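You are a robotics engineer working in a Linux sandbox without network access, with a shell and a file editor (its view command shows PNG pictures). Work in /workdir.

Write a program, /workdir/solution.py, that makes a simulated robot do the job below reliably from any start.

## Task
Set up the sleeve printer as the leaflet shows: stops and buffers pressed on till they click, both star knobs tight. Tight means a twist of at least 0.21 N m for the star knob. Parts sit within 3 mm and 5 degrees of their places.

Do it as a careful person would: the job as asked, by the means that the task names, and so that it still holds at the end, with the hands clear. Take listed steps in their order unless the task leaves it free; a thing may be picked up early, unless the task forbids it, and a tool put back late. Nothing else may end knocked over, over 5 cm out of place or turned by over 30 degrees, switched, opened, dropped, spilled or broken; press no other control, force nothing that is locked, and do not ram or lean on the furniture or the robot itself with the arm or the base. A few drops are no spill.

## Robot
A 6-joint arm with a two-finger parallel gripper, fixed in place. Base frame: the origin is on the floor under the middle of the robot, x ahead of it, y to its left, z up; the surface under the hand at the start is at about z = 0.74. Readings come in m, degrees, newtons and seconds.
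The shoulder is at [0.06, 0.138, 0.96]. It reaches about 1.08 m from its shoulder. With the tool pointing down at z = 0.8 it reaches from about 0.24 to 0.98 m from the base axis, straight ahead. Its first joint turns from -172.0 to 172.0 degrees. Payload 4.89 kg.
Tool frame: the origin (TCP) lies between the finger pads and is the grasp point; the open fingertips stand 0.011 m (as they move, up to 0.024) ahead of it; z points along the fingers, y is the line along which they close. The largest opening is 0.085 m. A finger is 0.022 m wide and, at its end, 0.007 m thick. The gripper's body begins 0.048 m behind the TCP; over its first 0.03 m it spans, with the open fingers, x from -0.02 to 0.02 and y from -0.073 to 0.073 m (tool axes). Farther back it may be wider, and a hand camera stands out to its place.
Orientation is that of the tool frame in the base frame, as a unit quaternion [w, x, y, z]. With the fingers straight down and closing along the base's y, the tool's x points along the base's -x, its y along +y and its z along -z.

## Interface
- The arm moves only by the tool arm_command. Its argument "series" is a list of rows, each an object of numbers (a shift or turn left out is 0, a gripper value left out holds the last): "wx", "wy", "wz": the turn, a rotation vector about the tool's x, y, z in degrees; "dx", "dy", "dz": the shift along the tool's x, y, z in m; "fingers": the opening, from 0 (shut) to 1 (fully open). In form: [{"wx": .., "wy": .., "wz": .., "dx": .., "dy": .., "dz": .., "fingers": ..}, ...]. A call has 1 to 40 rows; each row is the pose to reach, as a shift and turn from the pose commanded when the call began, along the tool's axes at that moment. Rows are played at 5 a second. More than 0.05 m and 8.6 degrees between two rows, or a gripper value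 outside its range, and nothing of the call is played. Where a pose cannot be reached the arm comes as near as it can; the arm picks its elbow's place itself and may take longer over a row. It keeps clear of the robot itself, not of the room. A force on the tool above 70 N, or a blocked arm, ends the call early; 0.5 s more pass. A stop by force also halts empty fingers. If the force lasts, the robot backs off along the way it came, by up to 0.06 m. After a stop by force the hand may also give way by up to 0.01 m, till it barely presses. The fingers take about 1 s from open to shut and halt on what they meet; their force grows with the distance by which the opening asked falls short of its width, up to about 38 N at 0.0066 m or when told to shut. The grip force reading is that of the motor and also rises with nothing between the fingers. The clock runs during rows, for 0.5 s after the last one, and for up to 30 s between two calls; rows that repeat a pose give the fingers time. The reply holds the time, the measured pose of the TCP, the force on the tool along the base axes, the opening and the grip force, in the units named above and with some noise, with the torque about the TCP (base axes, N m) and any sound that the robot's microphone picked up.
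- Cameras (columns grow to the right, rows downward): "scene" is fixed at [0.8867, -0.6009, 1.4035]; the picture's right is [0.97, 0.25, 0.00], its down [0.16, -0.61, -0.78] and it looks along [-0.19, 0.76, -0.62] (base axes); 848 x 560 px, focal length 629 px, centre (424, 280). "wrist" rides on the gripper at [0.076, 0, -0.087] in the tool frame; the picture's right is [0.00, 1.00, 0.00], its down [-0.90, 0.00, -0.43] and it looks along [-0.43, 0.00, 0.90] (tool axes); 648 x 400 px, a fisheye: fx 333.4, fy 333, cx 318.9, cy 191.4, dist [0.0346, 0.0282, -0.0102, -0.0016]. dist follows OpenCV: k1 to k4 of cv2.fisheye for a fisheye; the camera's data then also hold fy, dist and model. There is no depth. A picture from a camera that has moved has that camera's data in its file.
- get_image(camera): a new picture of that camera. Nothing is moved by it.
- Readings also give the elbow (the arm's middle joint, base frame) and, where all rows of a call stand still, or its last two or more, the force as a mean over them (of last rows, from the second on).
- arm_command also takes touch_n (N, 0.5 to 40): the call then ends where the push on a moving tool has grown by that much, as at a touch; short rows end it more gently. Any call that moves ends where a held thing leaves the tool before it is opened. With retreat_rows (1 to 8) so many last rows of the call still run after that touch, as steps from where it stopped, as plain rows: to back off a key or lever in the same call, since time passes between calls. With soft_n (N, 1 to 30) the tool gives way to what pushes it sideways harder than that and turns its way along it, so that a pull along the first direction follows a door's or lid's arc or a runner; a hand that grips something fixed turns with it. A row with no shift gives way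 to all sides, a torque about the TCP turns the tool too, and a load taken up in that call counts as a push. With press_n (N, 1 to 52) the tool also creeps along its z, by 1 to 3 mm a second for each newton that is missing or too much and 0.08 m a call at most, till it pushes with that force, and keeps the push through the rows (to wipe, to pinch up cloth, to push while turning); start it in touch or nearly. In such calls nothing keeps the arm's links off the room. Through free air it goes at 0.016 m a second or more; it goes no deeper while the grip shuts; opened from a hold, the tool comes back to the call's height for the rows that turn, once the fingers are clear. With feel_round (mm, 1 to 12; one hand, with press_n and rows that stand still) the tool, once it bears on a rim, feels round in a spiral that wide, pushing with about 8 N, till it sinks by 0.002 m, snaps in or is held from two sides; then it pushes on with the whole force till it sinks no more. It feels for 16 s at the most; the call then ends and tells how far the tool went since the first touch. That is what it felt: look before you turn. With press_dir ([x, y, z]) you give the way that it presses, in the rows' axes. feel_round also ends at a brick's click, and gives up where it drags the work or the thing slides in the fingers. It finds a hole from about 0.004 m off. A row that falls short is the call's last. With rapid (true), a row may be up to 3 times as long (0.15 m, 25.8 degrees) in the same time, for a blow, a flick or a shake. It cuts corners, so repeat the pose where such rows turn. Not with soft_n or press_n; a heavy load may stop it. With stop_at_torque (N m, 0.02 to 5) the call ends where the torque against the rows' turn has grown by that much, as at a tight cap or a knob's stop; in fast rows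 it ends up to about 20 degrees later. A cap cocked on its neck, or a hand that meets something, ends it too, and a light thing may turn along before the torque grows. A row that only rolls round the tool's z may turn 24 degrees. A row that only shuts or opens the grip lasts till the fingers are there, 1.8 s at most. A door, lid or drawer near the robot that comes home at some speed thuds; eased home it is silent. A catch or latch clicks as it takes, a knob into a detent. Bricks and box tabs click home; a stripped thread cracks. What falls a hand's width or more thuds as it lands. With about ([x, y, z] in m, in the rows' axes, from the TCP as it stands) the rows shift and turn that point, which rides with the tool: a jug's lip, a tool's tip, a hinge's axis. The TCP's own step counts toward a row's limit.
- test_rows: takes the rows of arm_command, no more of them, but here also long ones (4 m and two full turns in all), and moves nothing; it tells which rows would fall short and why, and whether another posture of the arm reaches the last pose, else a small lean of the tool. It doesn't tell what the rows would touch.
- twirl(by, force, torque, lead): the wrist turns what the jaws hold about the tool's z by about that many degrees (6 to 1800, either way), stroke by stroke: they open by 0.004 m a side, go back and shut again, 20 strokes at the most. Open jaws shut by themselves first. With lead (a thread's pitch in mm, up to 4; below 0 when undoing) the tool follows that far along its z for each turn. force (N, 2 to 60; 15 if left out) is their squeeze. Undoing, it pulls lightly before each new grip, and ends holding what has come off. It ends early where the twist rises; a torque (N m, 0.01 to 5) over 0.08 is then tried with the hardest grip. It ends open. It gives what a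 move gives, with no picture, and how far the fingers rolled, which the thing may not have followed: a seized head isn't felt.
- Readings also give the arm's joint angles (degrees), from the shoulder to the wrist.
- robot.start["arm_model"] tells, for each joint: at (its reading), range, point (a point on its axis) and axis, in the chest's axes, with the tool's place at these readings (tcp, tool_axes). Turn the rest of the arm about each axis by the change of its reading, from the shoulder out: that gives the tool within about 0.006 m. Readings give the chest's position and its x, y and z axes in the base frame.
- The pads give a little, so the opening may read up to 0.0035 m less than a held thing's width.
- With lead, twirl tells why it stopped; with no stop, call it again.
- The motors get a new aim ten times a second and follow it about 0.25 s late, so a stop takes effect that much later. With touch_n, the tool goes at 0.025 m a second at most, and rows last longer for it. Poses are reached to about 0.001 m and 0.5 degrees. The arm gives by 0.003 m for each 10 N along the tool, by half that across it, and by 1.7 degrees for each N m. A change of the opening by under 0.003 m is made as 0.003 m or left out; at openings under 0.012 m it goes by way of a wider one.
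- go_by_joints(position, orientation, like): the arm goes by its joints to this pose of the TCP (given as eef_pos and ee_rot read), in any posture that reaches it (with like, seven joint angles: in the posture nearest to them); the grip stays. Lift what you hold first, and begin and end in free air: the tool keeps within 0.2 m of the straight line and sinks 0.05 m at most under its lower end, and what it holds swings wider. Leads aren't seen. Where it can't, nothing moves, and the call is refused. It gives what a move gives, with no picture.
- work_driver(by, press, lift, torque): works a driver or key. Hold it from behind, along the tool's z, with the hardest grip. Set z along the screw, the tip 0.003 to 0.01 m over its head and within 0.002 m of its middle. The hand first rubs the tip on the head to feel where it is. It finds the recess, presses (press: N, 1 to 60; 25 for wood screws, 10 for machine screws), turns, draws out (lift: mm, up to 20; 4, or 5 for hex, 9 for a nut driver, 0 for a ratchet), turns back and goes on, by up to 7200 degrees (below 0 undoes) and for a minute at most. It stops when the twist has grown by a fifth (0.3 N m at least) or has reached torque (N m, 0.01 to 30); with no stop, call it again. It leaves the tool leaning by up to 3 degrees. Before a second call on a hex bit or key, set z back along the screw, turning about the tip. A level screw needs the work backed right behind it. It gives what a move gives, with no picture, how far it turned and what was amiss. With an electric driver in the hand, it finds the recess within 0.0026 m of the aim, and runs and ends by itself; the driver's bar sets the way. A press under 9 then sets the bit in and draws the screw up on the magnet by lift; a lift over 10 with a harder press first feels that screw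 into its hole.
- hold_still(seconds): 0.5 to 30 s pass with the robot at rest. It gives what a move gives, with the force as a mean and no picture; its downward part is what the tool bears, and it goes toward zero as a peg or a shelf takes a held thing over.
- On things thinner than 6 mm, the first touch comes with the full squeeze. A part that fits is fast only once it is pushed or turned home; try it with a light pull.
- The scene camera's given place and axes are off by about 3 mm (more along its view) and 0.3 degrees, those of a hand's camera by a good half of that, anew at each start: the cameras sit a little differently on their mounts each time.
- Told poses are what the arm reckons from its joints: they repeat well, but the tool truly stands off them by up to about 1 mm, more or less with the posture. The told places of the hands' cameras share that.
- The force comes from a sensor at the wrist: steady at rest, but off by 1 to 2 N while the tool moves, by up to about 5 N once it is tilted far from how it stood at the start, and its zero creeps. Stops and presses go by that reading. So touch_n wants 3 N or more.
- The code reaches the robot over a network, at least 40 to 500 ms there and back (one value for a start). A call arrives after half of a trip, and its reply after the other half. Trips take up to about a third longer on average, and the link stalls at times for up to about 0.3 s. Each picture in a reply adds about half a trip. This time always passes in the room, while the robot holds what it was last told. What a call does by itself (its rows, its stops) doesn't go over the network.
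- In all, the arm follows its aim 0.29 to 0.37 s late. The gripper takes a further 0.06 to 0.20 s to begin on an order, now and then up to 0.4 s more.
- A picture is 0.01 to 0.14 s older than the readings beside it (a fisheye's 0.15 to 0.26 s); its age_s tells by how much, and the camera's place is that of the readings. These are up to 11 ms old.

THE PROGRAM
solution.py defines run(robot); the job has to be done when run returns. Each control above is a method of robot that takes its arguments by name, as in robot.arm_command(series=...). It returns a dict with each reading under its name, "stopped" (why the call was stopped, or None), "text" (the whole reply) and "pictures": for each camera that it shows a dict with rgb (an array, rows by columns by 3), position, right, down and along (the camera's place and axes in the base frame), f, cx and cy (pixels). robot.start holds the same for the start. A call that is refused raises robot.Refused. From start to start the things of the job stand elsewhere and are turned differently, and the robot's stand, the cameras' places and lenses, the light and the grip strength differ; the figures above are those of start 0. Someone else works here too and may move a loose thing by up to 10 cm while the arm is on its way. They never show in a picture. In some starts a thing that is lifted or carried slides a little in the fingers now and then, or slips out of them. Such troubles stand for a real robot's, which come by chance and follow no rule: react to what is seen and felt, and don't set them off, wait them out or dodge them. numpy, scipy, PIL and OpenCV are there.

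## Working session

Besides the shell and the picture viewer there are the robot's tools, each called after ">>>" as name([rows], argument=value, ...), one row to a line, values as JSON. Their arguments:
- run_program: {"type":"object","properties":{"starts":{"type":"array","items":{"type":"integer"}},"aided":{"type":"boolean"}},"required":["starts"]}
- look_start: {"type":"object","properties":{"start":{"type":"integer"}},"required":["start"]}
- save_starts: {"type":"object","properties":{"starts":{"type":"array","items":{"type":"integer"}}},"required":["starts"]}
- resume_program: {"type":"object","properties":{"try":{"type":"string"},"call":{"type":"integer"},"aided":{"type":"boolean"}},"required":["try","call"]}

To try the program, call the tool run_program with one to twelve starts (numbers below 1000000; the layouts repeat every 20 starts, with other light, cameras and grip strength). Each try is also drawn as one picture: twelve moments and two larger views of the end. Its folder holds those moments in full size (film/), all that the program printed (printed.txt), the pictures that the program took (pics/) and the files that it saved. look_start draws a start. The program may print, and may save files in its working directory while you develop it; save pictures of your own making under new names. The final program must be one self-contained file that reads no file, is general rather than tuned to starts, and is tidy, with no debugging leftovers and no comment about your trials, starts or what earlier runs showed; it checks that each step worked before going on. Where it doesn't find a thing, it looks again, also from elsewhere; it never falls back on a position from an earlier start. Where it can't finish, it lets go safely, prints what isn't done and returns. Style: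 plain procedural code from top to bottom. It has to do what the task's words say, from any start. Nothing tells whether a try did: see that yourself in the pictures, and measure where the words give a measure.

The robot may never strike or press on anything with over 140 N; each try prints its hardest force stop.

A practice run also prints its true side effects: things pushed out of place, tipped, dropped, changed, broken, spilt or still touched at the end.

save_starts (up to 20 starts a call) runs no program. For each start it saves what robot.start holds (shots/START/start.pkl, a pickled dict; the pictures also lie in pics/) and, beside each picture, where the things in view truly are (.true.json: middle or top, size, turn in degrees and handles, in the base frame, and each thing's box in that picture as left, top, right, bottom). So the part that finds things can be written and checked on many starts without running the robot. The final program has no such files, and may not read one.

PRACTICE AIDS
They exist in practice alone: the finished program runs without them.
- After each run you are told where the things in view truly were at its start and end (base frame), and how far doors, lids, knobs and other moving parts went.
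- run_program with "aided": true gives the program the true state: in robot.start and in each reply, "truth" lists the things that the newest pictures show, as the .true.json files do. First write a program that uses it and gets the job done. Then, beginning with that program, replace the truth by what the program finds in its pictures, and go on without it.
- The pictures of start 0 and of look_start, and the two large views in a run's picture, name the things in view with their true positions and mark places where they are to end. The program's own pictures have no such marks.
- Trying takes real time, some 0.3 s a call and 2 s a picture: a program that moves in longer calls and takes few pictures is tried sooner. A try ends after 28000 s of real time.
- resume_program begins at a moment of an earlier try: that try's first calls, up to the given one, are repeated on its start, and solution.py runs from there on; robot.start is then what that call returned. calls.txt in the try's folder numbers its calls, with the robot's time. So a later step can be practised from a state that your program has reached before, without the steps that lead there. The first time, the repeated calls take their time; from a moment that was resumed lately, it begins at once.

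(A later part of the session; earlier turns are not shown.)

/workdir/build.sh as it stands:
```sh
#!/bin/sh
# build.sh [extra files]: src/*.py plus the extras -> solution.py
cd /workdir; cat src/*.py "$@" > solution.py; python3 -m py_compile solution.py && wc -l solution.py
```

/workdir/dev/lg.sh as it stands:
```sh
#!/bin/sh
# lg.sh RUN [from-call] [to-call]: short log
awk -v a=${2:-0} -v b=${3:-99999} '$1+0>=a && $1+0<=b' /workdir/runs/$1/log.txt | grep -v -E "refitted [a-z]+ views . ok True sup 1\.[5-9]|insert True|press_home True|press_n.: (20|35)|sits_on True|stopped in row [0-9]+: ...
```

```bash
cd /workdir && cat src/60_looking.py src/70_grips.py
```

```text
# ---------------------------------------------------------------- looking

def view_of(target, azimuth, distance, lean=0.0):
    """The tool's pose from which the wrist camera sees the target in the middle of its picture.
    The camera stands toward the azimuth from the target; a lean brings it lower."""
    tool = frame_of((0, 0, 0), heading(azimuth), -UP) @ pose(turn=(0, -lean, 0))
    return moved(tool, target - placed(tool @ state["mount"], UP * distance))


def pictures_from(tools):
    """Takes a picture from each of the poses that the arm can reach with room to spare."""
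    solids = solids_of(state["things"])
    return [take_picture() for tool in tools
            if in_reach(tool) and slack_at(tool[None], FULL_OPENING, solids).min() > 5 and travel(tool, FULL_OPENING)]


def look_around(spot, distance, count, things=()):
    """Pictures of a spot from directions well apart, in which these things don't hide it."""
    choices = list(itertools.product(range(0, 360, 20), (0, 15, -15, 30, -35, -55)))
    tools = np.array([view_of(spot, azimuth, distance, lean) for azimuth, lean in choices])
    rolls = np.array([roll_of(tool) for tool in tools])
    costs = np.abs(choices)[:, 1] / 15 + np.abs(rolls) / 150
    costs += 100 * (slack_at(tools, FULL_OPENING, solids_of(state["things"])).min(axis=1) <= 5)
    for i, tool in enumerate(tools):
        costs[i] += 100 * (not in_reach(tool))
        costs[i] += 10 * hidden({"tool": tool, "opening": FULL_OPENING}, spot[None], things)[0]
    sights = unit((tools @ state["mount"])[:, :3, 3] - spot)
    chosen = []
    for _ in range(count):
        chosen.append(costs.argmin())
        costs += 10 * np.maximum(0, 1 - norm(sights - sights[chosen[-1]], axis=1) / 0.75)
    order = np.sign(rolls[chosen].mean() - roll_of(state["tool"])) or 1
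    return pictures_from(tools[sorted(set(chosen), key=lambda i: order * rolls[i])])


def calibrate(base, pictures):
    """Fits the wrist camera's mount and the base's pose together to the five coloured discs."""
    found = []
    for picture in pictures:
        alone = fit(base, [picture], (5, 5, 5, 0, 0, 1), (8, 4, 2), DISCS)
        found.append(find_edges(picture, DISCS, alone["pose"], others_than(base) + [alone], 1.5))
    mount = state["mount"]

    def errors(change):
        state["mount"] = mount @ pose(change[:3], change[3:6])
        frame = moved(base["pose"], change[6:9], change[9:])
        return np.concatenate([misfit(picture, points, normals, frame)
                               for picture, (points, normals, _) in zip(pictures, found)] + [change * 0.02])

    change = np.zeros(12)
    for scale in (4, 0.4):
        change = least_squares(errors, change, loss="cauchy", f_scale=scale).x
    base["pose"] = moved(base["pose"], change[6:9], change[9:])
    state["table"] = base["pose"][2, 3]
    return np.median(np.abs(errors(change)[:-12]))


def calibration_pictures(base):
    middle = placed(base["pose"], UP * DECK)
    inward = np.degrees(np.arctan2(*(SHOULDER - middle)[1::-1]))
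    views = [(-135, 0), (-135, -35), (-45, 20), (-45, -30), (45, 20), (45, -30), (135, 0), (135, -35)]
    return pictures_from([view_of(placed(base["pose"], (60 * (-1) ** (i % 3), 0, DECK)), inward + azimuth, 260, lean)
                          for i, (azimuth, lean) in enumerate(views)])


def sweep(variant):
    """Pictures of the whole table from above; each variant takes them from other places."""
    side, out = heading(120 * variant)[:2] * (variant > 0)
    spots = [(azimuth, SHOULDER + heading(azimuth) * (720 - 1.5 * azimuth + 70 * out))
             for azimuth in np.arange(-22, 91, 14) + 5 * side]
    if state["tool"][1, 3] > 300:
        spots.reverse()
    return pictures_from([view_of(np.r_[spot[:2], state["table"]], azimuth - 90, 440, -20) for azimuth, spot in spots])


def find_leaflet():
    if missing("leaflet"):
        find("leaflet", [take_picture("scene")])


def find_base():
    """Finds the leaflet and the base, and calibrates the wrist camera. Gives the pictures taken."""
    for variant in range(4):
        find_leaflet()
        pictures = sweep(variant)
        find_leaflet()
        state["grey"] = grey_in(pictures)
        find("base", pictures)
        for base in things_of("base"):
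            close = calibration_pictures(base)
            calibrate(base, close)
            if calibrate(base, close + pictures) < 0.6:
                state["base"] = base
                return pictures + close
            state["things"] = others_than(base)
    raise Unfinished("the printer's base was not found")


def survey(pictures=None):
    """Lists anew all the parts that lie loose, and looks closer where one is missing."""
    state.update(surveys=state["surveys"] + 1, stale=False)
    if pictures is None:
        pictures = sweep(state["surveys"]) + look_around(middle_of(state["base"]), 330, 2)
    state["things"] = [thing for thing in state["things"] if thing["kind"] in FURNITURE or "seat" in thing]
    for kind in ("screen", "bed", "pack", "squeegee", "board"):
        guesses = find(kind, pictures)
    for board in (things_of("board") + guesses)[:1]:
        pictures += look_around(middle_of(board), 330, 3, things_of("leaflet"))
    doubtful = {kind: find(kind, pictures) for kind in NUMBERS if kind != "leaflet"}
    known = solids_of(thing for thing in state["things"] if thing["kind"] != "leaflet")
    for kind, guesses in doubtful.items():
        for guess in guesses[:3]:
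            if missing(kind) and gap_below(guess) > -8 and distance_to(known, middle_of(guess)[None], 200)[0] < 200:
                pictures += look_around(middle_of(guess), 300, 2, state["things"])
                again = find(kind, pictures)
                state["things"] += [thing for thing in again[:1] if missing(kind) and credible(thing, 1.1)]


def levelled(part):
    """A small part set flat on its ground if it is nearly so; a round one is spun so that its y is level."""
    frame, model = part["pose"], SHAPES[part["kind"]]
    grounds = ground_under(placed(frame, surface_of(model["solids"][:1], 8) * [0.9, 0.9, 0]), others_than(part))
    if model["size"][0] < 50 and tilt_of(frame) < 5 and np.ptp(grounds) < 1 and abs(frame[2, 3] - grounds[0]) < 2:
        return frame_of(middle_of(part) - UP * model["size"][2] / 2, np.cross(frame[:3, 1], UP), UP)
    if model["alike"] < 60 and 1 < tilt_of(frame) < 179:
        return frame_of(frame[:3, 3], UP, frame[:3, 2])
    return frame


def refitted(part, views, afresh=False):
    """The part fitted to the views; afresh, it is also tried in its other ways of lying."""
    kind, things = part["kind"], state["things"]
    state["things"] = others_than(part)
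    guesses = [judged({"kind": kind, "pose": home_in(kind, part["pose"][None], views, 3)}, views)]
    if afresh and not (credible(guesses[0]) and tilt_of(guesses[0]["pose"]) < 5):
        guesses += filter(None, [identify(kind, middle_of(part), [view[0] for view in views])])
    best = max(guesses, key=lambda guess: guess["score"])
    best.update(credible=credible(best, 0.9) and norm(middle_of(best) - middle_of(part)) < 25, pose=levelled(best))
    state["things"] = things
    return best


def hole_end_down(plug, pictures):
    """The plug's pose, turned end for end if its hole shows at the other end."""
    frame, middle = plug["pose"], middle_of(plug)
    if 45 < tilt_of(frame) < 135:
        azimuth = np.degrees(np.arctan2(frame[1, 2], frame[0, 2]))
        pictures = pictures + pictures_from([view_of(middle, azimuth + turn, 220, 22) for turn in (0, 180)])
    ends = [frame, moved(frame, turn=frame[:3, 1] * 180, about=middle)]
    signs = [0.0, 0.0]
    for (i, end), picture in itertools.product(enumerate(ends), pictures):
        facing = -end[:3, 2] @ unit(camera_of(picture)[:3, 3] - middle)
        rings = [placed(end, np.c_[circle(radius), np.zeros(24)]) for radius in (1.5, 5.5)]
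        if facing > 0.35 and not hidden(picture, rings[1][::3] - end[:3, 2], others_than(plug)).any():
            hole, face = (np.log(sampled(picture["smooth"], pixels(picture, ring)[None]).sum(-1) + 20) for ring in rings)
            signs[i] += facing ** 2 * (np.abs(hole - np.median(face)).mean() - 1.5 * np.abs(face - np.median(face)).mean() - 0.02)
    return ends[int(signs[1] > signs[0] + 0.01)]


def measure(part):
    """Fits a part to new pictures from close by. Tells whether it still is where it was.
    The parts around it are refitted too, and the list is marked stale if one of them has gone."""
    size = SHAPES[part["kind"]]["size"]
    views = prepared(look_around(middle_of(part), 220 + size[0] / 4, 3, others_than(part)))
    seen = refitted(part, views, afresh=size[0] < 50) if len(views) > 1 else {"credible": False}
    if not seen["credible"]:
        return False
    keeps_end = part["kind"] not in PLUGS or seen["pose"][:3, 2] @ part["pose"][:3, 2] > 0
    part["pose"] = seen["pose"] @ (pose() if keeps_end else pose(UP * size[2], (0, 180, 0)))
    if part["kind"] in PLUGS:
        part["pose"] = hole_end_down(part, [view[0] for view in views])
    for other in others_than(part):
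        middle = middle_of(other)[None]
        near = [view for view in views if norm(camera_of(view[0])[:3, 3] - middle) < 320
                and sampled(view[2], pixels(view[0], middle)[None]) > 0.9 and not hidden(view[0], middle, others_than(other))[0]]
        if len(near) > 1 and other["kind"] not in FURNITURE and "seat" not in other:
            seen = refitted(other, near)
            if seen["credible"] and support(seen) > 1.2:
                other["pose"] = seen["pose"]
            elif support(seen) < 0.8 and seen["count"] > 30:
                state["stale"] = True
    return True


# ---------------------------------------------------------------- choosing a grip

def plug_faces(height):
    return [(pose(), 18, 0, height, 0), (pose((0, 7, height / 2), (90, 0, 0)), height, 6, 14, 12)]


# For each kind, the pairs of faces to grip: a frame midway between their lower edges with y across
# them, the width between them, their half length and height, and a penalty. The bed and the
# screen are held off their middles, so that the camera sees one of their holes.
FACES = {
    "bed": [(pose((-48, 0, 0)), 56, 40, 18, 0)],
    "stop": plug_faces(19),
    "buffer": plug_faces(20),
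    "screen": [(pose((35 * side, 62.5, 1), UP * 90 * (1 + side)), 25, 40, 21, 0) for side in (-1, 1)],
    "plate": [(pose(), 24, 22, 9, 0), (pose(turn=UP * 90), 44, 12, 9, 2)],
    "knob": [(pose(UP * 10), 30.6, 8.5, 14, 0), (pose(UP * 10, UP * 90), 34, 0, 14, 4)],
    "pack": [(pose(), 44, 70, 20, 0)],
    "squeegee": [(pose(UP * 50), 17, 20, 28, 0)],
}


@functools.lru_cache
def grips_on(kind):
    """The ways to hold a kind of part, the best first: cost, the tool's pose in its frame, width."""
    grips = []
    leans = sorted({*range(-180, 180, 15), -22, -8, 8, 22})
    for frame, width, half, height, penalty in FACES[kind]:
        face = np.array(list(itertools.product(np.linspace(-half, half, 1 + int(half)), [0], np.arange(0.5, height))))
        offsets = (0, 3.5, -3.5, 7, -7) if half < 20 else np.linspace(-0.7, 0.7, 7) * half
        levels = [level for level in (-1, 1.5, 3, 4.5, 6.5, 8.5, 10.5, 12.5, 15, 18) if level < height - 2]
        for lean, offset, level in itertools.product(leans, offsets, levels):
            tips = pose((offset, 0, level), (0, 180 + lean, 0))
            across, _, ahead = placed(inv(tips), face).T
            held = np.sum((np.abs(across) < 10.5) & (ahead < 0) & (ahead > -37)) / np.sum(np.abs(face[:, 0]) < 10.5)
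            if held > 0.25:
                cost = penalty + 10 * max(0, 1 - held) + 3 * abs(offset) / (half + 10)
                grips.append((cost, frame @ tips @ pose(-UP * finger_reach(width)), width))
    return sorted(grips, key=lambda grip: grip[0])


def crowding(slack):
    """A cost for each row of slacks, which grows as they near zero and is huge below."""
    return np.exp(-np.maximum(slack, -3) / 1.5).sum(axis=1) / 20 + 1e3 * (slack.min(axis=1) < -0.5)


def best_of(frames, hold, width, part):
    """Of the poses of a part, the one at which a hold suits the arm and the surroundings best.
    Gives the cost, the pose and how wide the fingers are to open there."""
    best = np.inf, None, None
    tools = frames @ hold
    leans = np.degrees(np.arccos(np.clip(-tools[:, 2, 2], -1, 1)))
    usable = [i for i in np.flatnonzero((leans < 53) & (np.abs(tools[:, 2, 1]) < 0.45))
              if in_reach(tools[i]) and in_reach(moved(tools[i], UP * 40))]
    if not usable:
        return best
    tools, solids = tools[usable], solids_of(others_than(part))
    costs = leans[usable] / 8 + 15 * np.abs(tools[:, 2, 1]) + [abs(roll_of(tool)) / 150 for tool in tools]
    costs += crowding(slack_at(tools, width, solids))
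    for opening in (width + 12, width + 6) if costs.min() < 1e3 else ():
        points, needs = hand_points(round(opening))
        own = distance_to(SHAPES[part["kind"]]["solids"], placed(hold, points)) - needs
        total = costs + crowding(own[None]) + crowding(slack_at(tools, opening, solids))
        if total.min() < min(best[0], 1e3):
            best = total.min(), frames[usable[total.argmin()]], opening
    return best


def alike_poses(frame, kind):
    return frame @ pose(turn=UP * np.arange(0, 360, SHAPES[kind]["alike"])[:, None])


def free_spots(part):
    """The roomiest level places on the base and the board."""
    spots, rooms = [], []
    for ground in things_of("base") + things_of("board"):
        length, width, height = SHAPES[ground["kind"]]["size"]
        grid = np.mgrid[40 - length / 2:length / 2 - 40:10, 40 - width / 2:width / 2 - 40:10, height:height + 1]
        grid = placed(ground["pose"], grid.reshape(3, -1).T)
        standing = [(frame, half, radius) for frame, half, radius in solids_of(others_than(part))
                    if frame[2, 3] + np.abs(frame[2, :3]) @ half > grid[:, 2].max() + 2]
        spots += list(grid)
        rooms += list(distance_to(standing, grid + UP * 5, 55) - norm(grid - middle_of(part), axis=1) / 40)
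    chosen = []
    for i in np.argsort(rooms)[::-1]:
        if rooms[i] > 18 and len(chosen) < 4 and all(norm(spots[i] - spot) > 50 for spot in chosen):
            chosen.append(spots[i])
    return chosen


def upright_rests(part):
    """Poses at which a part can be put down: a small one on a free spot, a large one where it lay."""
    if SHAPES[part["kind"]]["size"][0] > 50:
        return alike_poses(state["homes"].get(part["kind"], part["pose"]), part["kind"])
    return np.array([pose(spot, UP * turn) for spot in free_spots(part) for turn in range(0, 360, 30)])


def lying_rests(part):
    """Poses on its side on a free spot, from which a round part can be stood up with the next grip."""
    width, _, height = SHAPES[part["kind"]]["size"]
    solids, rests = solids_of(others_than(part)), []
    for spot, turn in itertools.product(free_spots(part) if len(SHAPES[part["kind"]]["rests"]) > 2 else [], range(0, 360, 30)):
        middle = pose(spot + UP * width / 2, UP * turn)
        tool = middle @ pose(turn=(0, 225, 0)) @ pose(-UP * (finger_reach(width) + 4), (0, 0, 180))
        if in_reach(tool) and slack_at(tool[None], width + 12, solids).min() > 0:
            rests += [middle @ pose(turn=(0, 90, 0)) @ pose(-UP * height / 2, UP * spin) for spin in range(0, 360, 90)]
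    return np.array(rests)


def plan_move(part, targets):
    """The best grip that takes a part from where it is to one of the target poses, or None."""
    sources = alike_poses(part["pose"], part["kind"])
    plan, limit = None, 45
    for cost, hold, width in grips_on(part["kind"]) if len(targets) else []:
        if cost > limit - 2:
            break
        first, source, opening = best_of(sources, hold, width, part)
        if cost + first < limit:
            second, target, _ = best_of(targets, hold, width, part)
            if cost + first + second < limit:
                limit = cost + first + second
                plan = {"source": source, "hold": hold, "width": width, "opening": opening, "target": target}
    return plan
```

```bash
cd /workdir && cat src/80_handling.py src/90_job.py dev/trace.py dev/drop.py dev/replay.py
```

```text
# ---------------------------------------------------------------- handling parts

# For each kind: how far above its seat it is lined up, and how far above its seat it comes
# to rest before it is pressed or screwed home.
ENTRIES = {"bed": (22, 0), "stop": (34, 1.5), "buffer": (34, 1.5), "screen": (56, 0), "plate": (35, 0),
           "knob": (26, 7.5), "pack": (19, 0), "squeegee": (31, 0)}


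def up_along_pads(tool):
    return unit(UP - tool[:3, 1] * tool[2, 1])


def reach_for(part, tool, opening):
    """Brings the open fingers round a part. Tells whether it was still there and nothing was in the way."""
    up = up_along_pads(tool)
    above = moved(tool, up * 40)
    if not (travel(above, opening) and settle_at(above, tolerance=0.6)):
        return False
    seen = fit(part, [take_picture()], (2, 2, 0, 0, 0, 2), (5, 3, 1.5))
    if seen["share"] < 0.4 or norm(middle_of(seen) - middle_of(part)) > 2.5:
        return False
    shift_by(-up * ((state["tool"] - tool)[:3, 3] @ up), 3, touch_n=5)
    return (state["tool"] - tool)[:3, 3] @ up < 2.5


def seen_in_hand(part, picture, frame, freedom, reaches=(4, 2, 1.5)):
    """Fits the held part; its freedom is given along the pads, across them and upward.
    Gives the share of its edges that fit and its place in the hand."""
    across, up = state["tool"][:3, 1], up_along_pads(state["tool"])
    axes = np.column_stack([np.cross(across, up), across, up])
    seen = fit({**part, "pose": frame}, [picture], freedom, reaches, axes=axes, others=others_than(part))
    return seen["share"], inv(state["tool"]) @ seen["pose"]


def pick(part, plan):
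    """Grips a part as planned. Tells whether it is held."""
    part["pose"], width = plan["source"], plan["width"]
    tool = plan["source"] @ plan["hold"]
    if not reach_for(part, tool, plan["opening"]):
        return False
    command([pose()] * 5, width - 3 if part["kind"] == "pack" else 0)
    if not width - 4.5 < state["opening"] < width + 2:
        set_opening(plan["opening"])
        return False
    # The pads centre the part and square it up; the rest stays as it was measured.
    off = inv(state["tool"]) @ tool
    part["pose"] = state["tool"] @ pose(off[:3, 3] * [1, 0, 1], turn_of(off) * [0, 1, 0]) @ inv(plan["hold"])
    part.update({"in hand": inv(state["tool"]) @ part["pose"], "width": width, "gripped at": state["opening"],
                 "last seen": seen_in_hand(part, take_picture(), part["pose"], (1, 0.5, 1, 0.3, 1, 0.3))})
    state.update(load=part, things=others_than(part))
    return not shift_by(UP * 30, 5)["stopped"]


def holding():
    return state["load"] is not None and -2.2 < state["opening"] - state["load"]["gripped at"] < 3.5


def follow_slide(part):
    """Looks whether the held part has sunk or swung between the pads, and notes where it now is."""
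    picture = take_picture()
    former, before = part["last seen"]
    doubt = 0.07 if is_large(part["kind"]) else 0.3
    fits = []
    for drop in (0, 3, -3, 6, -6, 9, 12):
        start = moved(state["tool"] @ before, -up_along_pads(state["tool"]) * drop)
        sunk = seen_in_hand(part, picture, start, (0, 0.5, 3, 0, 0, 0))
        swung = seen_in_hand(part, picture, start, (1, 0.5, 3, 0, 3, 0), (10, 5, 3, 1.5))
        fits += [(sunk[0] - abs(drop) / 100, *sunk), (swung[0] - abs(drop) / 100 - doubt, *swung)]
    _, share, now = max(fits, key=lambda one: one[0])
    if share > 0.55 * former:
        slide = now @ inv(before)
        slide[1, 3] = 0
        part.update({"in hand": slide @ part["in hand"], "last seen": (former, now)})


def height_over(target):
    return (state["tool"] @ state["load"]["in hand"])[2, 3] - target[2, 3]


def line_up(part, target, height):
    """Brings the held part to a height over the target. Tells whether it is there, truly held."""
    turn_tolerance = min(1.0, 25 / SHAPES[part["kind"]]["size"][0])
    for _ in range(3):
        aimed = part["in hand"]
        tool = moved(target, UP * height) @ inv(aimed)
        near = norm((tool - state["tool"])[:3, 3]) < 15 and norm(turn_of(tool @ inv(state["tool"]))) < 5
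        if not ((near or travel(tool)) and holding() and settle_at(tool, aimed[:3, 3], 0.25, turn_tolerance)):
            return False
        follow_slide(part)
        before, now = state["tool"] @ aimed, state["tool"] @ part["in hand"]
        if norm((now - before)[:2, 3]) < 0.4 and norm(turn_of(now @ inv(before))) < 0.5:
            return True
        if best_of(target[None], inv(part["in hand"]), part["width"], part)[1] is None:
            return False
    return False


def let_go(part, frame):
    """Opens the fingers as far as there is room, and lists the part at this pose."""
    opening = best_of(frame[None], inv(part["in hand"]), part["width"], part)[2]
    set_opening(opening or part["width"] + 6)
    part["pose"] = frame
    state.update(load=None, things=others_than(part) + [part])
    shift_by(UP * 30, 6)


def insert(part, seat):
    """Lowers the held part onto its seat and lets go. Tells whether it went on."""
    entry, rest = ENTRIES[part["kind"]]
    if not line_up(part, seat, entry):
        return False
    shift_by(-UP * (height_over(seat) - rest + 3), 2, touch_n=5)
    if holding() and height_over(seat) > rest + 3.5:
        command([pose()] * 5, press_n=9, feel_round=3, press_dir=(-UP @ state["tool"][:3, :3]).tolist())
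    if not holding() or height_over(seat) > rest + 5:
        return False
    let_go(part, moved(seat, UP * rest * (part["kind"] == "knob")))
    return True


def put_down(part, rest):
    """Sets the held part down at a resting pose and lets go."""
    tool = moved(rest, UP * (31 if part["kind"] == "squeegee" else 14)) @ inv(part["in hand"])
    if holding() and travel(tool):
        settle_at(tool, part["in hand"][:3, 3], 0.5)
        shift_by(-UP * (height_over(rest) + 1.5), 2, touch_n=4)
    let_go(part, moved(rest, UP * holding() * max(0, height_over(rest) - 3)))


def put_aside(part, source):
    """Gets rid of a part that would not go on, so that it can be gripped anew."""
    rests = upright_rests(part)
    rest = best_of(rests, inv(part["in hand"]), part["width"], part)[1] if len(rests) else None
    put_down(part, source if rest is None else rest)


def move(part, seat):
    """Takes a part to its seat, or else to a place from which it can go there with the next grip."""
    kind = part["kind"]
    if ground_under(middle_of(part)[None], things_of("base"))[0] == state["table"]:
        state["homes"][kind] = part["pose"]
    direct = tilt_of(part["pose"]) < 25 and plan_move(part, alike_poses(seat, kind))
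    plan = direct or plan_move(part, upright_rests(part)) or plan_move(part, lying_rests(part))
    if not plan:
        return
    if not pick(part, plan):
        if state["load"]:
            put_down(part, plan["source"])
    elif not direct:
        put_down(part, plan["target"])
    elif not insert(part, plan["target"]):
        put_aside(part, plan["source"])


def press_home(plug, seat):
    """Presses on a plug with the shut fingertips until it clicks. Tells whether it did."""
    hold = pose(UP * (SHAPES[plug["kind"]]["size"][2] + finger_reach(0) + 3), (0, 180, 0))
    tools = alike_poses(seat, plug["kind"]) @ hold
    costs = crowding(slack_at(tools, 0, solids_of(others_than(plug)))) + [abs(roll_of(tool)) / 50 for tool in tools]
    above = moved(tools[costs.argmin()], UP * 6)
    if travel(above, 0) and settle_at(above, tolerance=0.6, turn_tolerance=2):
        shift_by(-UP * 11, 2, touch_n=5)
        for force in (20, 35, 52, 52):
            if state["clicks"] == 0:
                command([pose()] * 15, press_n=force)
        shift_by(UP * 15, 5)
    return state["clicks"] > 0


def tighten(knob, seat):
    """Screws a knob down on its stud. Tells whether the twist rose to well over what is asked."""
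    hold = pose(UP * (11.5 + finger_reach(30.6)), (0, 180, 0))
    upright = frame_of(np.r_[seat[:2, 3], knob["pose"][2, 3]], knob["pose"][:3, 0], UP)
    _, frame, opening = best_of(alike_poses(upright, "knob"), hold, 30.6, knob)
    if frame is None or not reach_for(knob, frame @ hold, opening):
        return False
    for _ in range(5):
        reply = note(state["robot"].twirl(by=1800, lead=1.25, torque=0.36))
        if reply["stopped"]:
            break
    shift_by(UP * 30, 6)
    knob["pose"] = frame_of(seat[:3, 3], state["tool"][:3, 0], UP)
    return "twist" in str(reply["stopped"])


# ---------------------------------------------------------------- the job

# The leaflet's steps: each part's kind and its seat in the base's frame.
STEPS = ([("bed", (0, 38, DECK))] + [("stop", (*pin, DECK)) for pin in STOP_PINS]
         + [("buffer", (*pin, DECK)) for pin in BUFFER_PINS] + [("screen", (0, 38, HINGE_TOP))]
         + [("plate", (*stud, HINGE_TOP + 22)) for stud in STUDS]
         + [("knob", (*stud, HINGE_TOP + 31)) for stud in STUDS]
         + [("pack", (*CRADLE, DECK)), ("squeegee", (*SLOT, DECK + 2.2))])


def sits_on(part, seat, rest=0.0):
    """Whether a part is on its seat, at most so far above it."""
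    model = SHAPES[part["kind"]]
    x, y, z = placed(inv(seat), middle_of(part)) - UP * model["size"][2] / 2
    turn = min(angle_between(frame[:3, 0], part["pose"][:3, 0]) for frame in alike_poses(seat, part["kind"]))
    square = max(turn, tilt_of(part["pose"])) < 3.5 if model["alike"] >= 180 else tilt_of(part["pose"]) < 8
    return square and np.hypot(x, y) < 2.4 and -2.5 < z < rest + 2


def locate(kind, seat):
    """The loose part of this kind that is nearest to the seat, freshly measured."""
    for _ in range(4):
        loose = [part for part in things_of(kind) if "seat" not in part]
        part = min(loose, key=lambda part: norm(middle_of(part) - seat[:3, 3]), default=None)
        if part and measure(part) and (not state["stale"] or sits_on(part, seat, ENTRIES[kind][1])):
            return part
        survey()
    raise Unfinished(f"no loose {kind} was found")


def install(kind, place):
    """Carries out one step and checks it."""
    state["clicks"], tight = 0, False
    for _ in range(12):
        seat = state["base"]["pose"] @ pose(place)
        part = locate(kind, seat)
        if not sits_on(part, seat, ENTRIES[kind][1]):
            state["clicks"], tight = 0, False
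            move(part, seat)
        elif kind == "knob" and not (tight and sits_on(part, seat)):
            tight = tighten(part, seat)
        elif kind not in PLUGS or state["clicks"] or press_home(part, seat):
            part["seat"] = place
            return
    raise Unfinished(f"the {kind} would not go on")


def begin(robot):
    state.clear()
    state.update(robot=robot, things=[], load=None, homes={}, clicks=0, surveys=-1, stale=False, table=TABLE,
                 chance=np.random.default_rng(0))
    note(robot.start)
    state["mount"] = inv(state["tool"]) @ told_camera(robot.start["pictures"]["wrist"])
    state["grey"] = None


def run(robot):
    begin(robot)
    steps = list(STEPS)
    try:
        survey(find_base())
        while steps:
            install(*steps[0])
            steps.pop(0)
        print("The printer is set up.")
    except (Unfinished, robot.Refused) as trouble:
        print(f"Stopped because {trouble}. Not done:", ", ".join(kind for kind, _ in steps))
        if state["load"]:
            put_aside(state["load"], state["load"]["pose"])
    rise()
    if in_reach(moved(state["tool"], UP * 80)):
        shift_by(UP * 80)



# ---- dev trace (not in the final program)
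import pickle, time, traceback
np.set_printoptions(suppress=True, precision=1, linewidth=200)
NAMES = {'printer base':'base','printing bed':'bed','orange screen':'screen','clamp plate':'plate','small squeegee':'squeegee','blank sleeve pack':'pack','register stop':'stop','rubber buffer':'buffer','star knob':'knob','press parts board':'board'}
DEV=dict(n=0,t=0,truth=[],meta=[],label='',depth=0,log=open('log.txt','w'),reply=None)
def pp(T): return f"{T[:3,3].round(1)}{turn_of(T).round(1)}"
def log(*a): print(f"{DEV['n']:4d} {DEV['t']:5.0f}",' '*DEV['depth']+' '.join(map(str,a)),file=DEV['log'],flush=True)
def snap(t): return {k:v for k,v in t.items() if k in('kind','pose','in hand','seat','last seen')}
class Proxy:
    def __init__(s,r): s.r=r; s.start=r.start; s.Refused=r.Refused
    def __getattr__(s,name):
        def call(**k):
            r=getattr(s.r,name)(**k); DEV['n']+=1; DEV['t']=r.get('t',DEV['t'])
            if name=='get_image':
                DEV['truth']=r.get('truth',[]); raw=r['pictures'][k['camera']]
                DEV['meta'].append(dict(n=DEV['n'],camera=k['camera'],label=DEV['label'],tool=state['tool'],opening=state['opening'],mount=state['mount'],grey=state['grey'],table=state['table'],lens={a:b for a,b in raw.items() if a!='rgb'},things=[snap(t) for t in state['things']],load=state['load'] and snap(state['load']),truth=DEV['truth']))
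            else:
                DEV['reply']=r
                extra=[l for l in r['text'].split('\n') if not l.startswith(('t:','eef_pos','joint','elbow','chest','ee_rot','wrist_torque','width','grip_force','force','mean force','truth'))]
                if r['stopped'] or 'heard' in r['text'] or name!='arm_command' or 'press_n' in k:
                    log('  >',name,{a:b for a,b in k.items() if a not in('series','press_dir')},'z',r['eef_pos'][2],'F',r['force'],'T',r['wrist_torque'],'w',r['width'],' | '.join(e for e in extra if not e.startswith('stops so'))[:260])
            return r
        return call
def vs_truth(part,frame=None):
    p=dict(part,pose=part['pose'] if frame is None else frame); m=middle_of(p)
    c=[t for t in DEV['truth'] if NAMES.get(t['name'])==part['kind']]
    if not c: return ''
    t=min(c,key=lambda t:norm(np.array(t['centre'])*1000-m)); a=SHAPES[part['kind']]['alike']
    dy=(np.degrees(np.arctan2(p['pose'][1,0],p['pose'][0,0]))-t['yaw']+a/2)%a-a/2
    return f"err {m-np.array(t['centre'])*1000}"+(f" yaw {dy:.1f}" if a>15 else '')+f" tilt {tilt_of(p['pose']):.1f}/{t['tilt']}"
def wrap(name,after,label=False):
    f=globals()[name]
    def g(*a,**k):
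        old=DEV['label']; n0=DEV['n']; t0=time.process_time()
        if label: DEV['label']=name+' '+(a[0]['kind'] if a and isinstance(a[0],dict) else '')
        DEV['depth']+=1
        try: r=f(*a,**k)
        finally: DEV['depth']-=1; DEV['label']=old
        s=after(r,DEV['n']-n0,*a,**k)
        if s: log(name,s,f"({time.process_time()-t0:.0f}s)" if time.process_time()-t0>6 else '')
        return r
    globals()[name]=g
def in_base(T): return pp(inv(state['base']['pose'])@T)
def _plan(r,n,part,targets):
    if not r: return 'none'
    G=r['hold']; lean=lambda F:angle_between((F@G)[:3,2],-UP)
    return f"tip {placed(G,UP*finger_reach(r['width']))} w {r['width']} open {r['opening']} lean {lean(r['source']):.0f}/{lean(r['target']):.0f} roll {roll_of(r['source']@G):.0f}/{roll_of(r['target']@G):.0f} to {placed(inv(state['base']['pose']),r['target'][:3,3])}"
wrap('calibrate',lambda r,n,b,p:f"{r:.2f} {len(p)} mount {pp(state['mount'])} base {pp(b['pose'])}")
wrap('survey',lambda r,n,*a:f"missing {[k for k in NUMBERS if missing(k)]}",True)
wrap('find_base',lambda r,n:'',True)
wrap('refitted',lambda r,n,p,v,afresh=None:(afresh is not None or not r['credible']) and f"{'' if afresh is not None else '  other '}{p['kind']} views {len(v)} ok {r['credible']} sup {support(r):.2f} share {r['share']:.2f} n {r['count']} col {r['colour']:.2f} moved {norm(middle_of(r)-middle_of(p)):.1f}")
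wrap('measure',lambda r,n,p:f"{p['kind']} {r} {middle_of(p)} tilt {tilt_of(p['pose']):.1f} {vs_truth(p)}"+(' STALE' if state['stale'] else ''),True)
wrap('plan_move',_plan)
wrap('travel',lambda r,n,g,o=None:not r and f"FAILED goal {pp(g)} at {pp(state['tool'])}")
wrap('settle_at',lambda r,n,*a,**k:(not r or n>8) and f"{r} after {n}")
wrap('reach_for',lambda r,n,p,t,o:not r and f"FAILED {pp(inv(t)@state['tool'])} {vs_truth(p)}",True)
wrap('pick',lambda r,n,p,pl:f"{r} w {state['opening']:.1f} F {DEV['reply']['force']} "+(f"off {pp(p['in hand']@pl['hold'])} first {p['last seen'][0]:.2f}" if state['load'] else ''),True)
wrap('follow_slide',lambda r,n,p:'',True)
_fs=follow_slide
def follow_slide(p):
    a=p['in hand']; _fs(p); r=True; d=p['in hand']@inv(a); sh=(p['in hand']-a)[:3,3]
    log('slide' if norm(sh)<1.5 and norm(turn_of(d))<.5 and r else 'SLIDE',p['kind'],r,sh,f"{turn_of(d)[1]:.1f}",vs_truth(p,state['tool']@p['in hand'])); return r
wrap('let_go',lambda r,n,p,f:'')
_let=let_go
def let_go(part,frame):
    log('let_go at',pp(inv(frame)@state['tool']@part['in hand']),'F',DEV['reply']['force']); return _let(part,frame)
wrap('insert',lambda r,n,p,s:str(r)+('' if r else ' '+pp(inv(s)@state['tool']@p['in hand'])))
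wrap('put_down',lambda r,n,p,s:'done')
wrap('press_home',lambda r,n,p,s:str(r))
wrap('tighten',lambda r,n,p,s:str(r),True)
wrap('sits_on',lambda r,n,p,s,rest=0:norm(p['pose'][:3,3]-s[:3,3])<15 and f"{r} {pp(inv(s)@p['pose'])}")
wrap('install',lambda r,n,k,p:f"======== {k} done")
_run=run
def run(robot):
    t0=time.time()
    try: _run(Proxy(robot))
    except Exception: log(traceback.format_exc()); print('CRASH',traceback.format_exc()[-300:])
    finally:
        log('end; real',round(time.time()-t0),'cpu',round(time.process_time())); pickle.dump(DEV['meta'],open('meta.pkl','wb'))

# ---- dev: let parts fall on purpose, to try out the recovery
_follow=follow; DROP={}
def follow(way,opening=None):
    L=state['load']
    if L and not DROP:
        DROP['rng']=g=np.random.default_rng(int(abs(state['mount'][0,3])*1e4))
        DROP['kinds']={'stop','buffer','plate','knob',['bed','screen','pack','pack'][g.integers(4)]}
    if L and L['kind'] in DROP['kinds'] and len(way)>3:
        DROP['kinds'].discard(L['kind']); k=int(DROP['rng'].integers(1,len(way)+1))
        _follow(way[:k]); log('DROP',L['kind'],k,len(way),pp(state['tool']))
        set_opening(L['width']+12); set_opening(0); return False
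    return _follow(way,opening)
exec(open('/workdir/dev/env.py').read())
def load_run(name):
    d=glob.glob(f'/workdir/runs/{name}')[0]; M=pickle.load(open(d+'/meta.pkl','rb')); files=sorted(f for f in glob.glob(d+'/pics/*.png') if not f.split('/')[-1].startswith('000'))
    files.sort(key=lambda f:int(f.split('/')[-1].split('_')[0]))
    assert len(files)==len(M),(len(files),len(M))
    for m,f in zip(M,files): m['file']=f
    return M
def pic(m):
    state['tool']=m['tool']; state['opening']=m['opening']
    return picture_from(dict(m['lens'],rgb=cv2.imread(m['file'])[:,:,::-1]),m['camera'])
def enter(m):
    state.update(things=[dict(t) for t in m['things']],mount=m['mount'].copy(),table=m['table'],grey=m['grey'],chance=np.random.default_rng(0),load=None,homes={},stale=False)
    if things_of('base'): state['base']=things_of('base')[0]
def true_things(m): return from_truth(m['truth'])
```

```bash
cd /workdir && ./build.sh dev/trace.py && dev/lg.sh 016_start38 0 400 | head -70; ls runs/016_start38 runs/016_start38/film; cat dev/env.py
```

```text
1472 solution.py
 44 103 calibrate 0.41 8 mount [ 75.2 -0.3 -86.5][-19.9 -20.1 88.3] base [568.5 180.5 739.7][ -0.1 0.1 -44.9] 
 44 103 calibrate 0.22 17 mount [ 75.1 -0.7 -86.5][-20. -20. 88.4] base [568.6 180.5 739.6][ -0. 0.1 -45. ] 
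 53 132 survey missing [] (14s)
 62 164 measure bed True [395. 386.2 754.4] tilt 0.1 err [-1. 0.2 -0.6] yaw 0.3 tilt 0.1/0 
 62 164 plan_move tip [-48. 0. 8.5] w 56 open 68 lean 0/0 roll -12/57 to [ 0. 38. 27.4] 
 68 183 reach_for FAILED [-0.5 -0.2 -4.2][-0.4 -0. -0. ] err [-1. 0.2 -0.6] yaw 0.3 tilt 0.1/0 
 68 183 pick False w 68.4 F [-0.3, -0.5, 1.0] 
 78 209 measure bed True [395. 386.2 754.5] tilt 0.3 err [-1. 0.2 -0.5] yaw 0.3 tilt 0.3/0 
 78 209 plan_move tip [-48. 0. 8.5] w 56 open 68 lean 0/0 roll -12/57 to [ 0. 38. 27.4] 
 83 227 reach_for FAILED [-0. -0.2 -4.2][-0.3 0.2 0.3] err [-1. 0.2 -0.5] yaw 0.3 tilt 0.3/0 
 83 227 pick False w 68.4 F [-0.1, 0.1, 0.6] 
 93 253 measure bed True [395. 386. 755.1] tilt 0.3 err [-1. 0. 0.1] yaw 0.4 tilt 0.3/0 
 93 253 plan_move tip [-48. 0. 8.5] w 56 open 68 lean 0/0 roll -12/57 to [ 0. 38. 27.4] 
 98 272 reach_for FAILED [-0.2 -0. -4.1][ 0.1 -0.1 -0.1] err [-1. 0. 0.1] yaw 0.4 tilt 0.3/0 
 98 272 pick False w 68.4 F [-0.2, 0.1, 1.5] 
 108 298 measure bed True [394.9 386. 754.5] tilt 0.3 err [-1.1 0. -0.5] yaw 0.3 tilt 0.3/0 
 108 298 plan_move tip [-48. 0. 8.5] w 56 open 68 lean 0/0 roll -12/57 to [ 0. 38. 27.4] 
 113 316 reach_for FAILED [-0.6 -0.5 -4.4][-0. 0.1 0.1] err [-1.1 0. -0.5] yaw 0.3 tilt 0.3/0 
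 113 316 pick False w 68.4 F [0.0, -0.7, 0.9] 
 123 342 measure bed True [395. 386.3 754.9] tilt 0.3 err [-1. 0.3 -0.1] yaw 0.4 tilt 0.3/0 
 123 342 plan_move tip [-48. 0. 8.5] w 56 open 68 lean 0/0 roll -12/57 to [ 0. 38. 27.4] 
 128 360 reach_for FAILED [ 0.1 -0. -4.2][ 0.3 -0.2 0.1] err [-1. 0.3 -0.1] yaw 0.4 tilt 0.3/0 
 128 360 pick False w 68.4 F [0.6, -0.5, 1.0] 
 138 387 measure bed True [394.9 386.2 754.2] tilt 0.3 err [-1.1 0.2 -0.8] yaw 0.3 tilt 0.3/0 
 138 387 plan_move tip [-48. 0. 8.5] w 56 open 68 lean 0/0 roll -12/57 to [ 0. 38. 27.4] 
 143 405 reach_for FAILED [-0.1 -0. -4.9][-0. -0. -0.1] err [-1.1 0.2 -0.8] yaw 0.3 tilt 0.3/0 
 143 405 pick False w 68.4 F [-0.2, -0.3, 0.8] 
 153 431 measure bed True [395. 386. 754.5] tilt 0.3 err [-1. 0. -0.5] yaw 0.3 tilt 0.3/0 
 153 431 plan_move tip [-48. 0. 8.5] w 56 open 68 lean 0/0 roll -12/57 to [ 0. 38. 27.4] 
 159 451 reach_for FAILED [-0.3 -0.8 -4.2][-0.1 -0.1 -0. ] err [-1. 0. -0.5] yaw 0.3 tilt 0.3/0 
 159 451 pick False w 68.4 F [0.3, -0.4, 0.9] 
 169 477 measure bed True [394.9 386.2 754.5] tilt 0.2 err [-1.1 0.2 -0.5] yaw 0.3 tilt 0.2/0 
 169 477 plan_move tip [-48. 0. 8.5] w 56 open 68 lean 0/0 roll -12/57 to [ 0. 38. 27.4] 
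 174 496 reach_for FAILED [ 0.3 -0. -4.5][ 0. 0.3 -0.1] err [-1.1 0.2 -0.5] yaw 0.3 tilt 0.2/0 
 174 496 pick False w 68.4 F [0.3, -0.5, 0.9] 
 184 522 measure bed True [394.9 386. 754.9] tilt 0.3 err [-1.1 0. -0.1] yaw 0.3 tilt 0.3/0 
 184 522 plan_move tip [-48. 0. 8.5] w 56 open 68 lean 0/0 roll -12/57 to [ 0. 38. 27.4] 
 189 540 reach_for FAILED [-0.4 -0.5 -3.7][-0.1 -0.1 0.2] err [-1.1 0. -0.1] yaw 0.3 tilt 0.3/0 
 189 540 pick False w 68.4 F [0.3, -0.4, 0.3] 
 199 566 measure bed True [395. 386.2 754.6] tilt 0.4 err [-1. 0.2 -0.4] yaw 0.3 tilt 0.4/0 
 199 566 plan_move tip [-48. 0. 8.5] w 56 open 68 lean 0/0 roll -12/57 to [ 0. 38. 27.4] 
 205 586 reach_for FAILED [-0.4 -0.5 -4. ][-0.2 -0.2 -0.3] err [-1. 0.2 -0.4] yaw 0.3 tilt 0.4/0 
 205 586 pick False w 68.4 F [0.4, -0.4, 0.9] 
 215 613 measure bed True [394.8 386.2 755.1] tilt 0.2 err [-1.2 0.2 0.1] yaw 0.3 tilt 0.2/0 
 215 613 plan_move tip [-48. 0. 8.5] w 56 open 68 lean 0/0 roll -12/57 to [ 0. 38. 27.4] 
 220 631 reach_for FAILED [-0.1 -0.1 -3.9][0.1 0.3 0.1] err [-1.2 0.2 0.1] yaw 0.3 tilt 0.2/0 
 220 631 pick False w 68.4 F [0.4, -0.6, 1.1] 
 230 657 measure bed True [395.1 386.1 754.2] tilt 0.3 err [-0.9 0.1 -0.8] yaw 0.3 tilt 0.3/0 
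 230 657 plan_move tip [-48. 0. 8.5] w 56 open 68 lean 0/0 roll -12/57 to [ 0. 38. 27.4] 
 235 675 reach_for FAILED [ 0.2 -0.3 -4.7][ 0.1 0.2 -0.1] err [-0.9 0.1 -0.8] yaw 0.3 tilt 0.3/0 
 235 675 pick False w 68.4 F [0.6, -0.9, 0.4] 
 237 680 end; real 454 cpu 39
runs/016_start38:
calls.txt
film
film.png
log.txt
meta.pkl
pics
printed.txt
solution.py

runs/016_start38/film:
00_0s.png
01_18s.png
02_54s.png
03_84s.png
04_121s.png
05_164s.png
06_219s.png
07_282s.png
08_352s.png
09_438s.png
10_573s.png
11_681s.png
import glob,pickle,sys,time
exec(''.join(open(f).read() for f in sorted(glob.glob('/workdir/src/*.py')))+open('/workdir/dev/aid.py').read())
SETS={int(f.split('start')[1].split('/')[0]):f for f in sorted(glob.glob('/workdir/runs/00[89]_start*/survey.pkl'))}
def full(p):
    state['tool']=p['tool']; state['opening']=p['opening']; return picture_from(p['lens'])
def load(s):
    D=pickle.load(open(SETS[s],'rb')); state.clear(); state.update(things=[],mount=D['mount'].copy(),table=740.,chance=np.random.default_rng(0))
    state['scene camera']=D['scenecam']
    for k in('A','cal','SB','PB'): D[k]=[full(p) for p in D[k]]
    state['tool']=pose([0,0,2000.]); D['S']=picture_from(D['scene'],'scene')
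    state['grey']=grey_in(D['A'])
    return D
def draw(p,things,scale=2,edges=None):
    im=cv2.resize(p['lens']['rgb'].astype(np.uint8)[:,:,::-1],None,fx=scale,fy=scale,interpolation=cv2.INTER_CUBIC)
    for t in things:
        E=SHAPES[t['kind']]['edges'] if edges is None else edges
        pts,_,shown,_=outline_in(p,E,t['pose'])
        if shown.any():
            shown[shown]=~hidden(p,pts[shown],[t])
            for u in pixels(p,pts[shown]): cv2.circle(im,tuple(((u+.5)*scale-.5).round().astype(int).tolist()),1,(0,0,255),-1)
    return im
def crop(im,p,c,r,scale):
    u=((pixels(p,np.array([c]))[0]+.5)*scale).astype(int)
    return np.pad(im,((2000,2000),(2000,2000),(0,0)))[u[1]+2000-r:u[1]+2000+r,u[0]+2000-r:u[0]+2000+r].copy()
def mosaic(name,ims,cols):
    h=max(i.shape[0] for i in ims); w=max(i.shape[1] for i in ims)
    ims=[np.pad(i,((0,h-i.shape[0]),(0,w-i.shape[1]),(0,0))) for i in ims]
    while len(ims)%cols: ims.append(ims[0]*0)
    cv2.imwrite(name,np.vstack([np.hstack(ims[i:i+cols]) for i in range(0,len(ims),cols)]))
```

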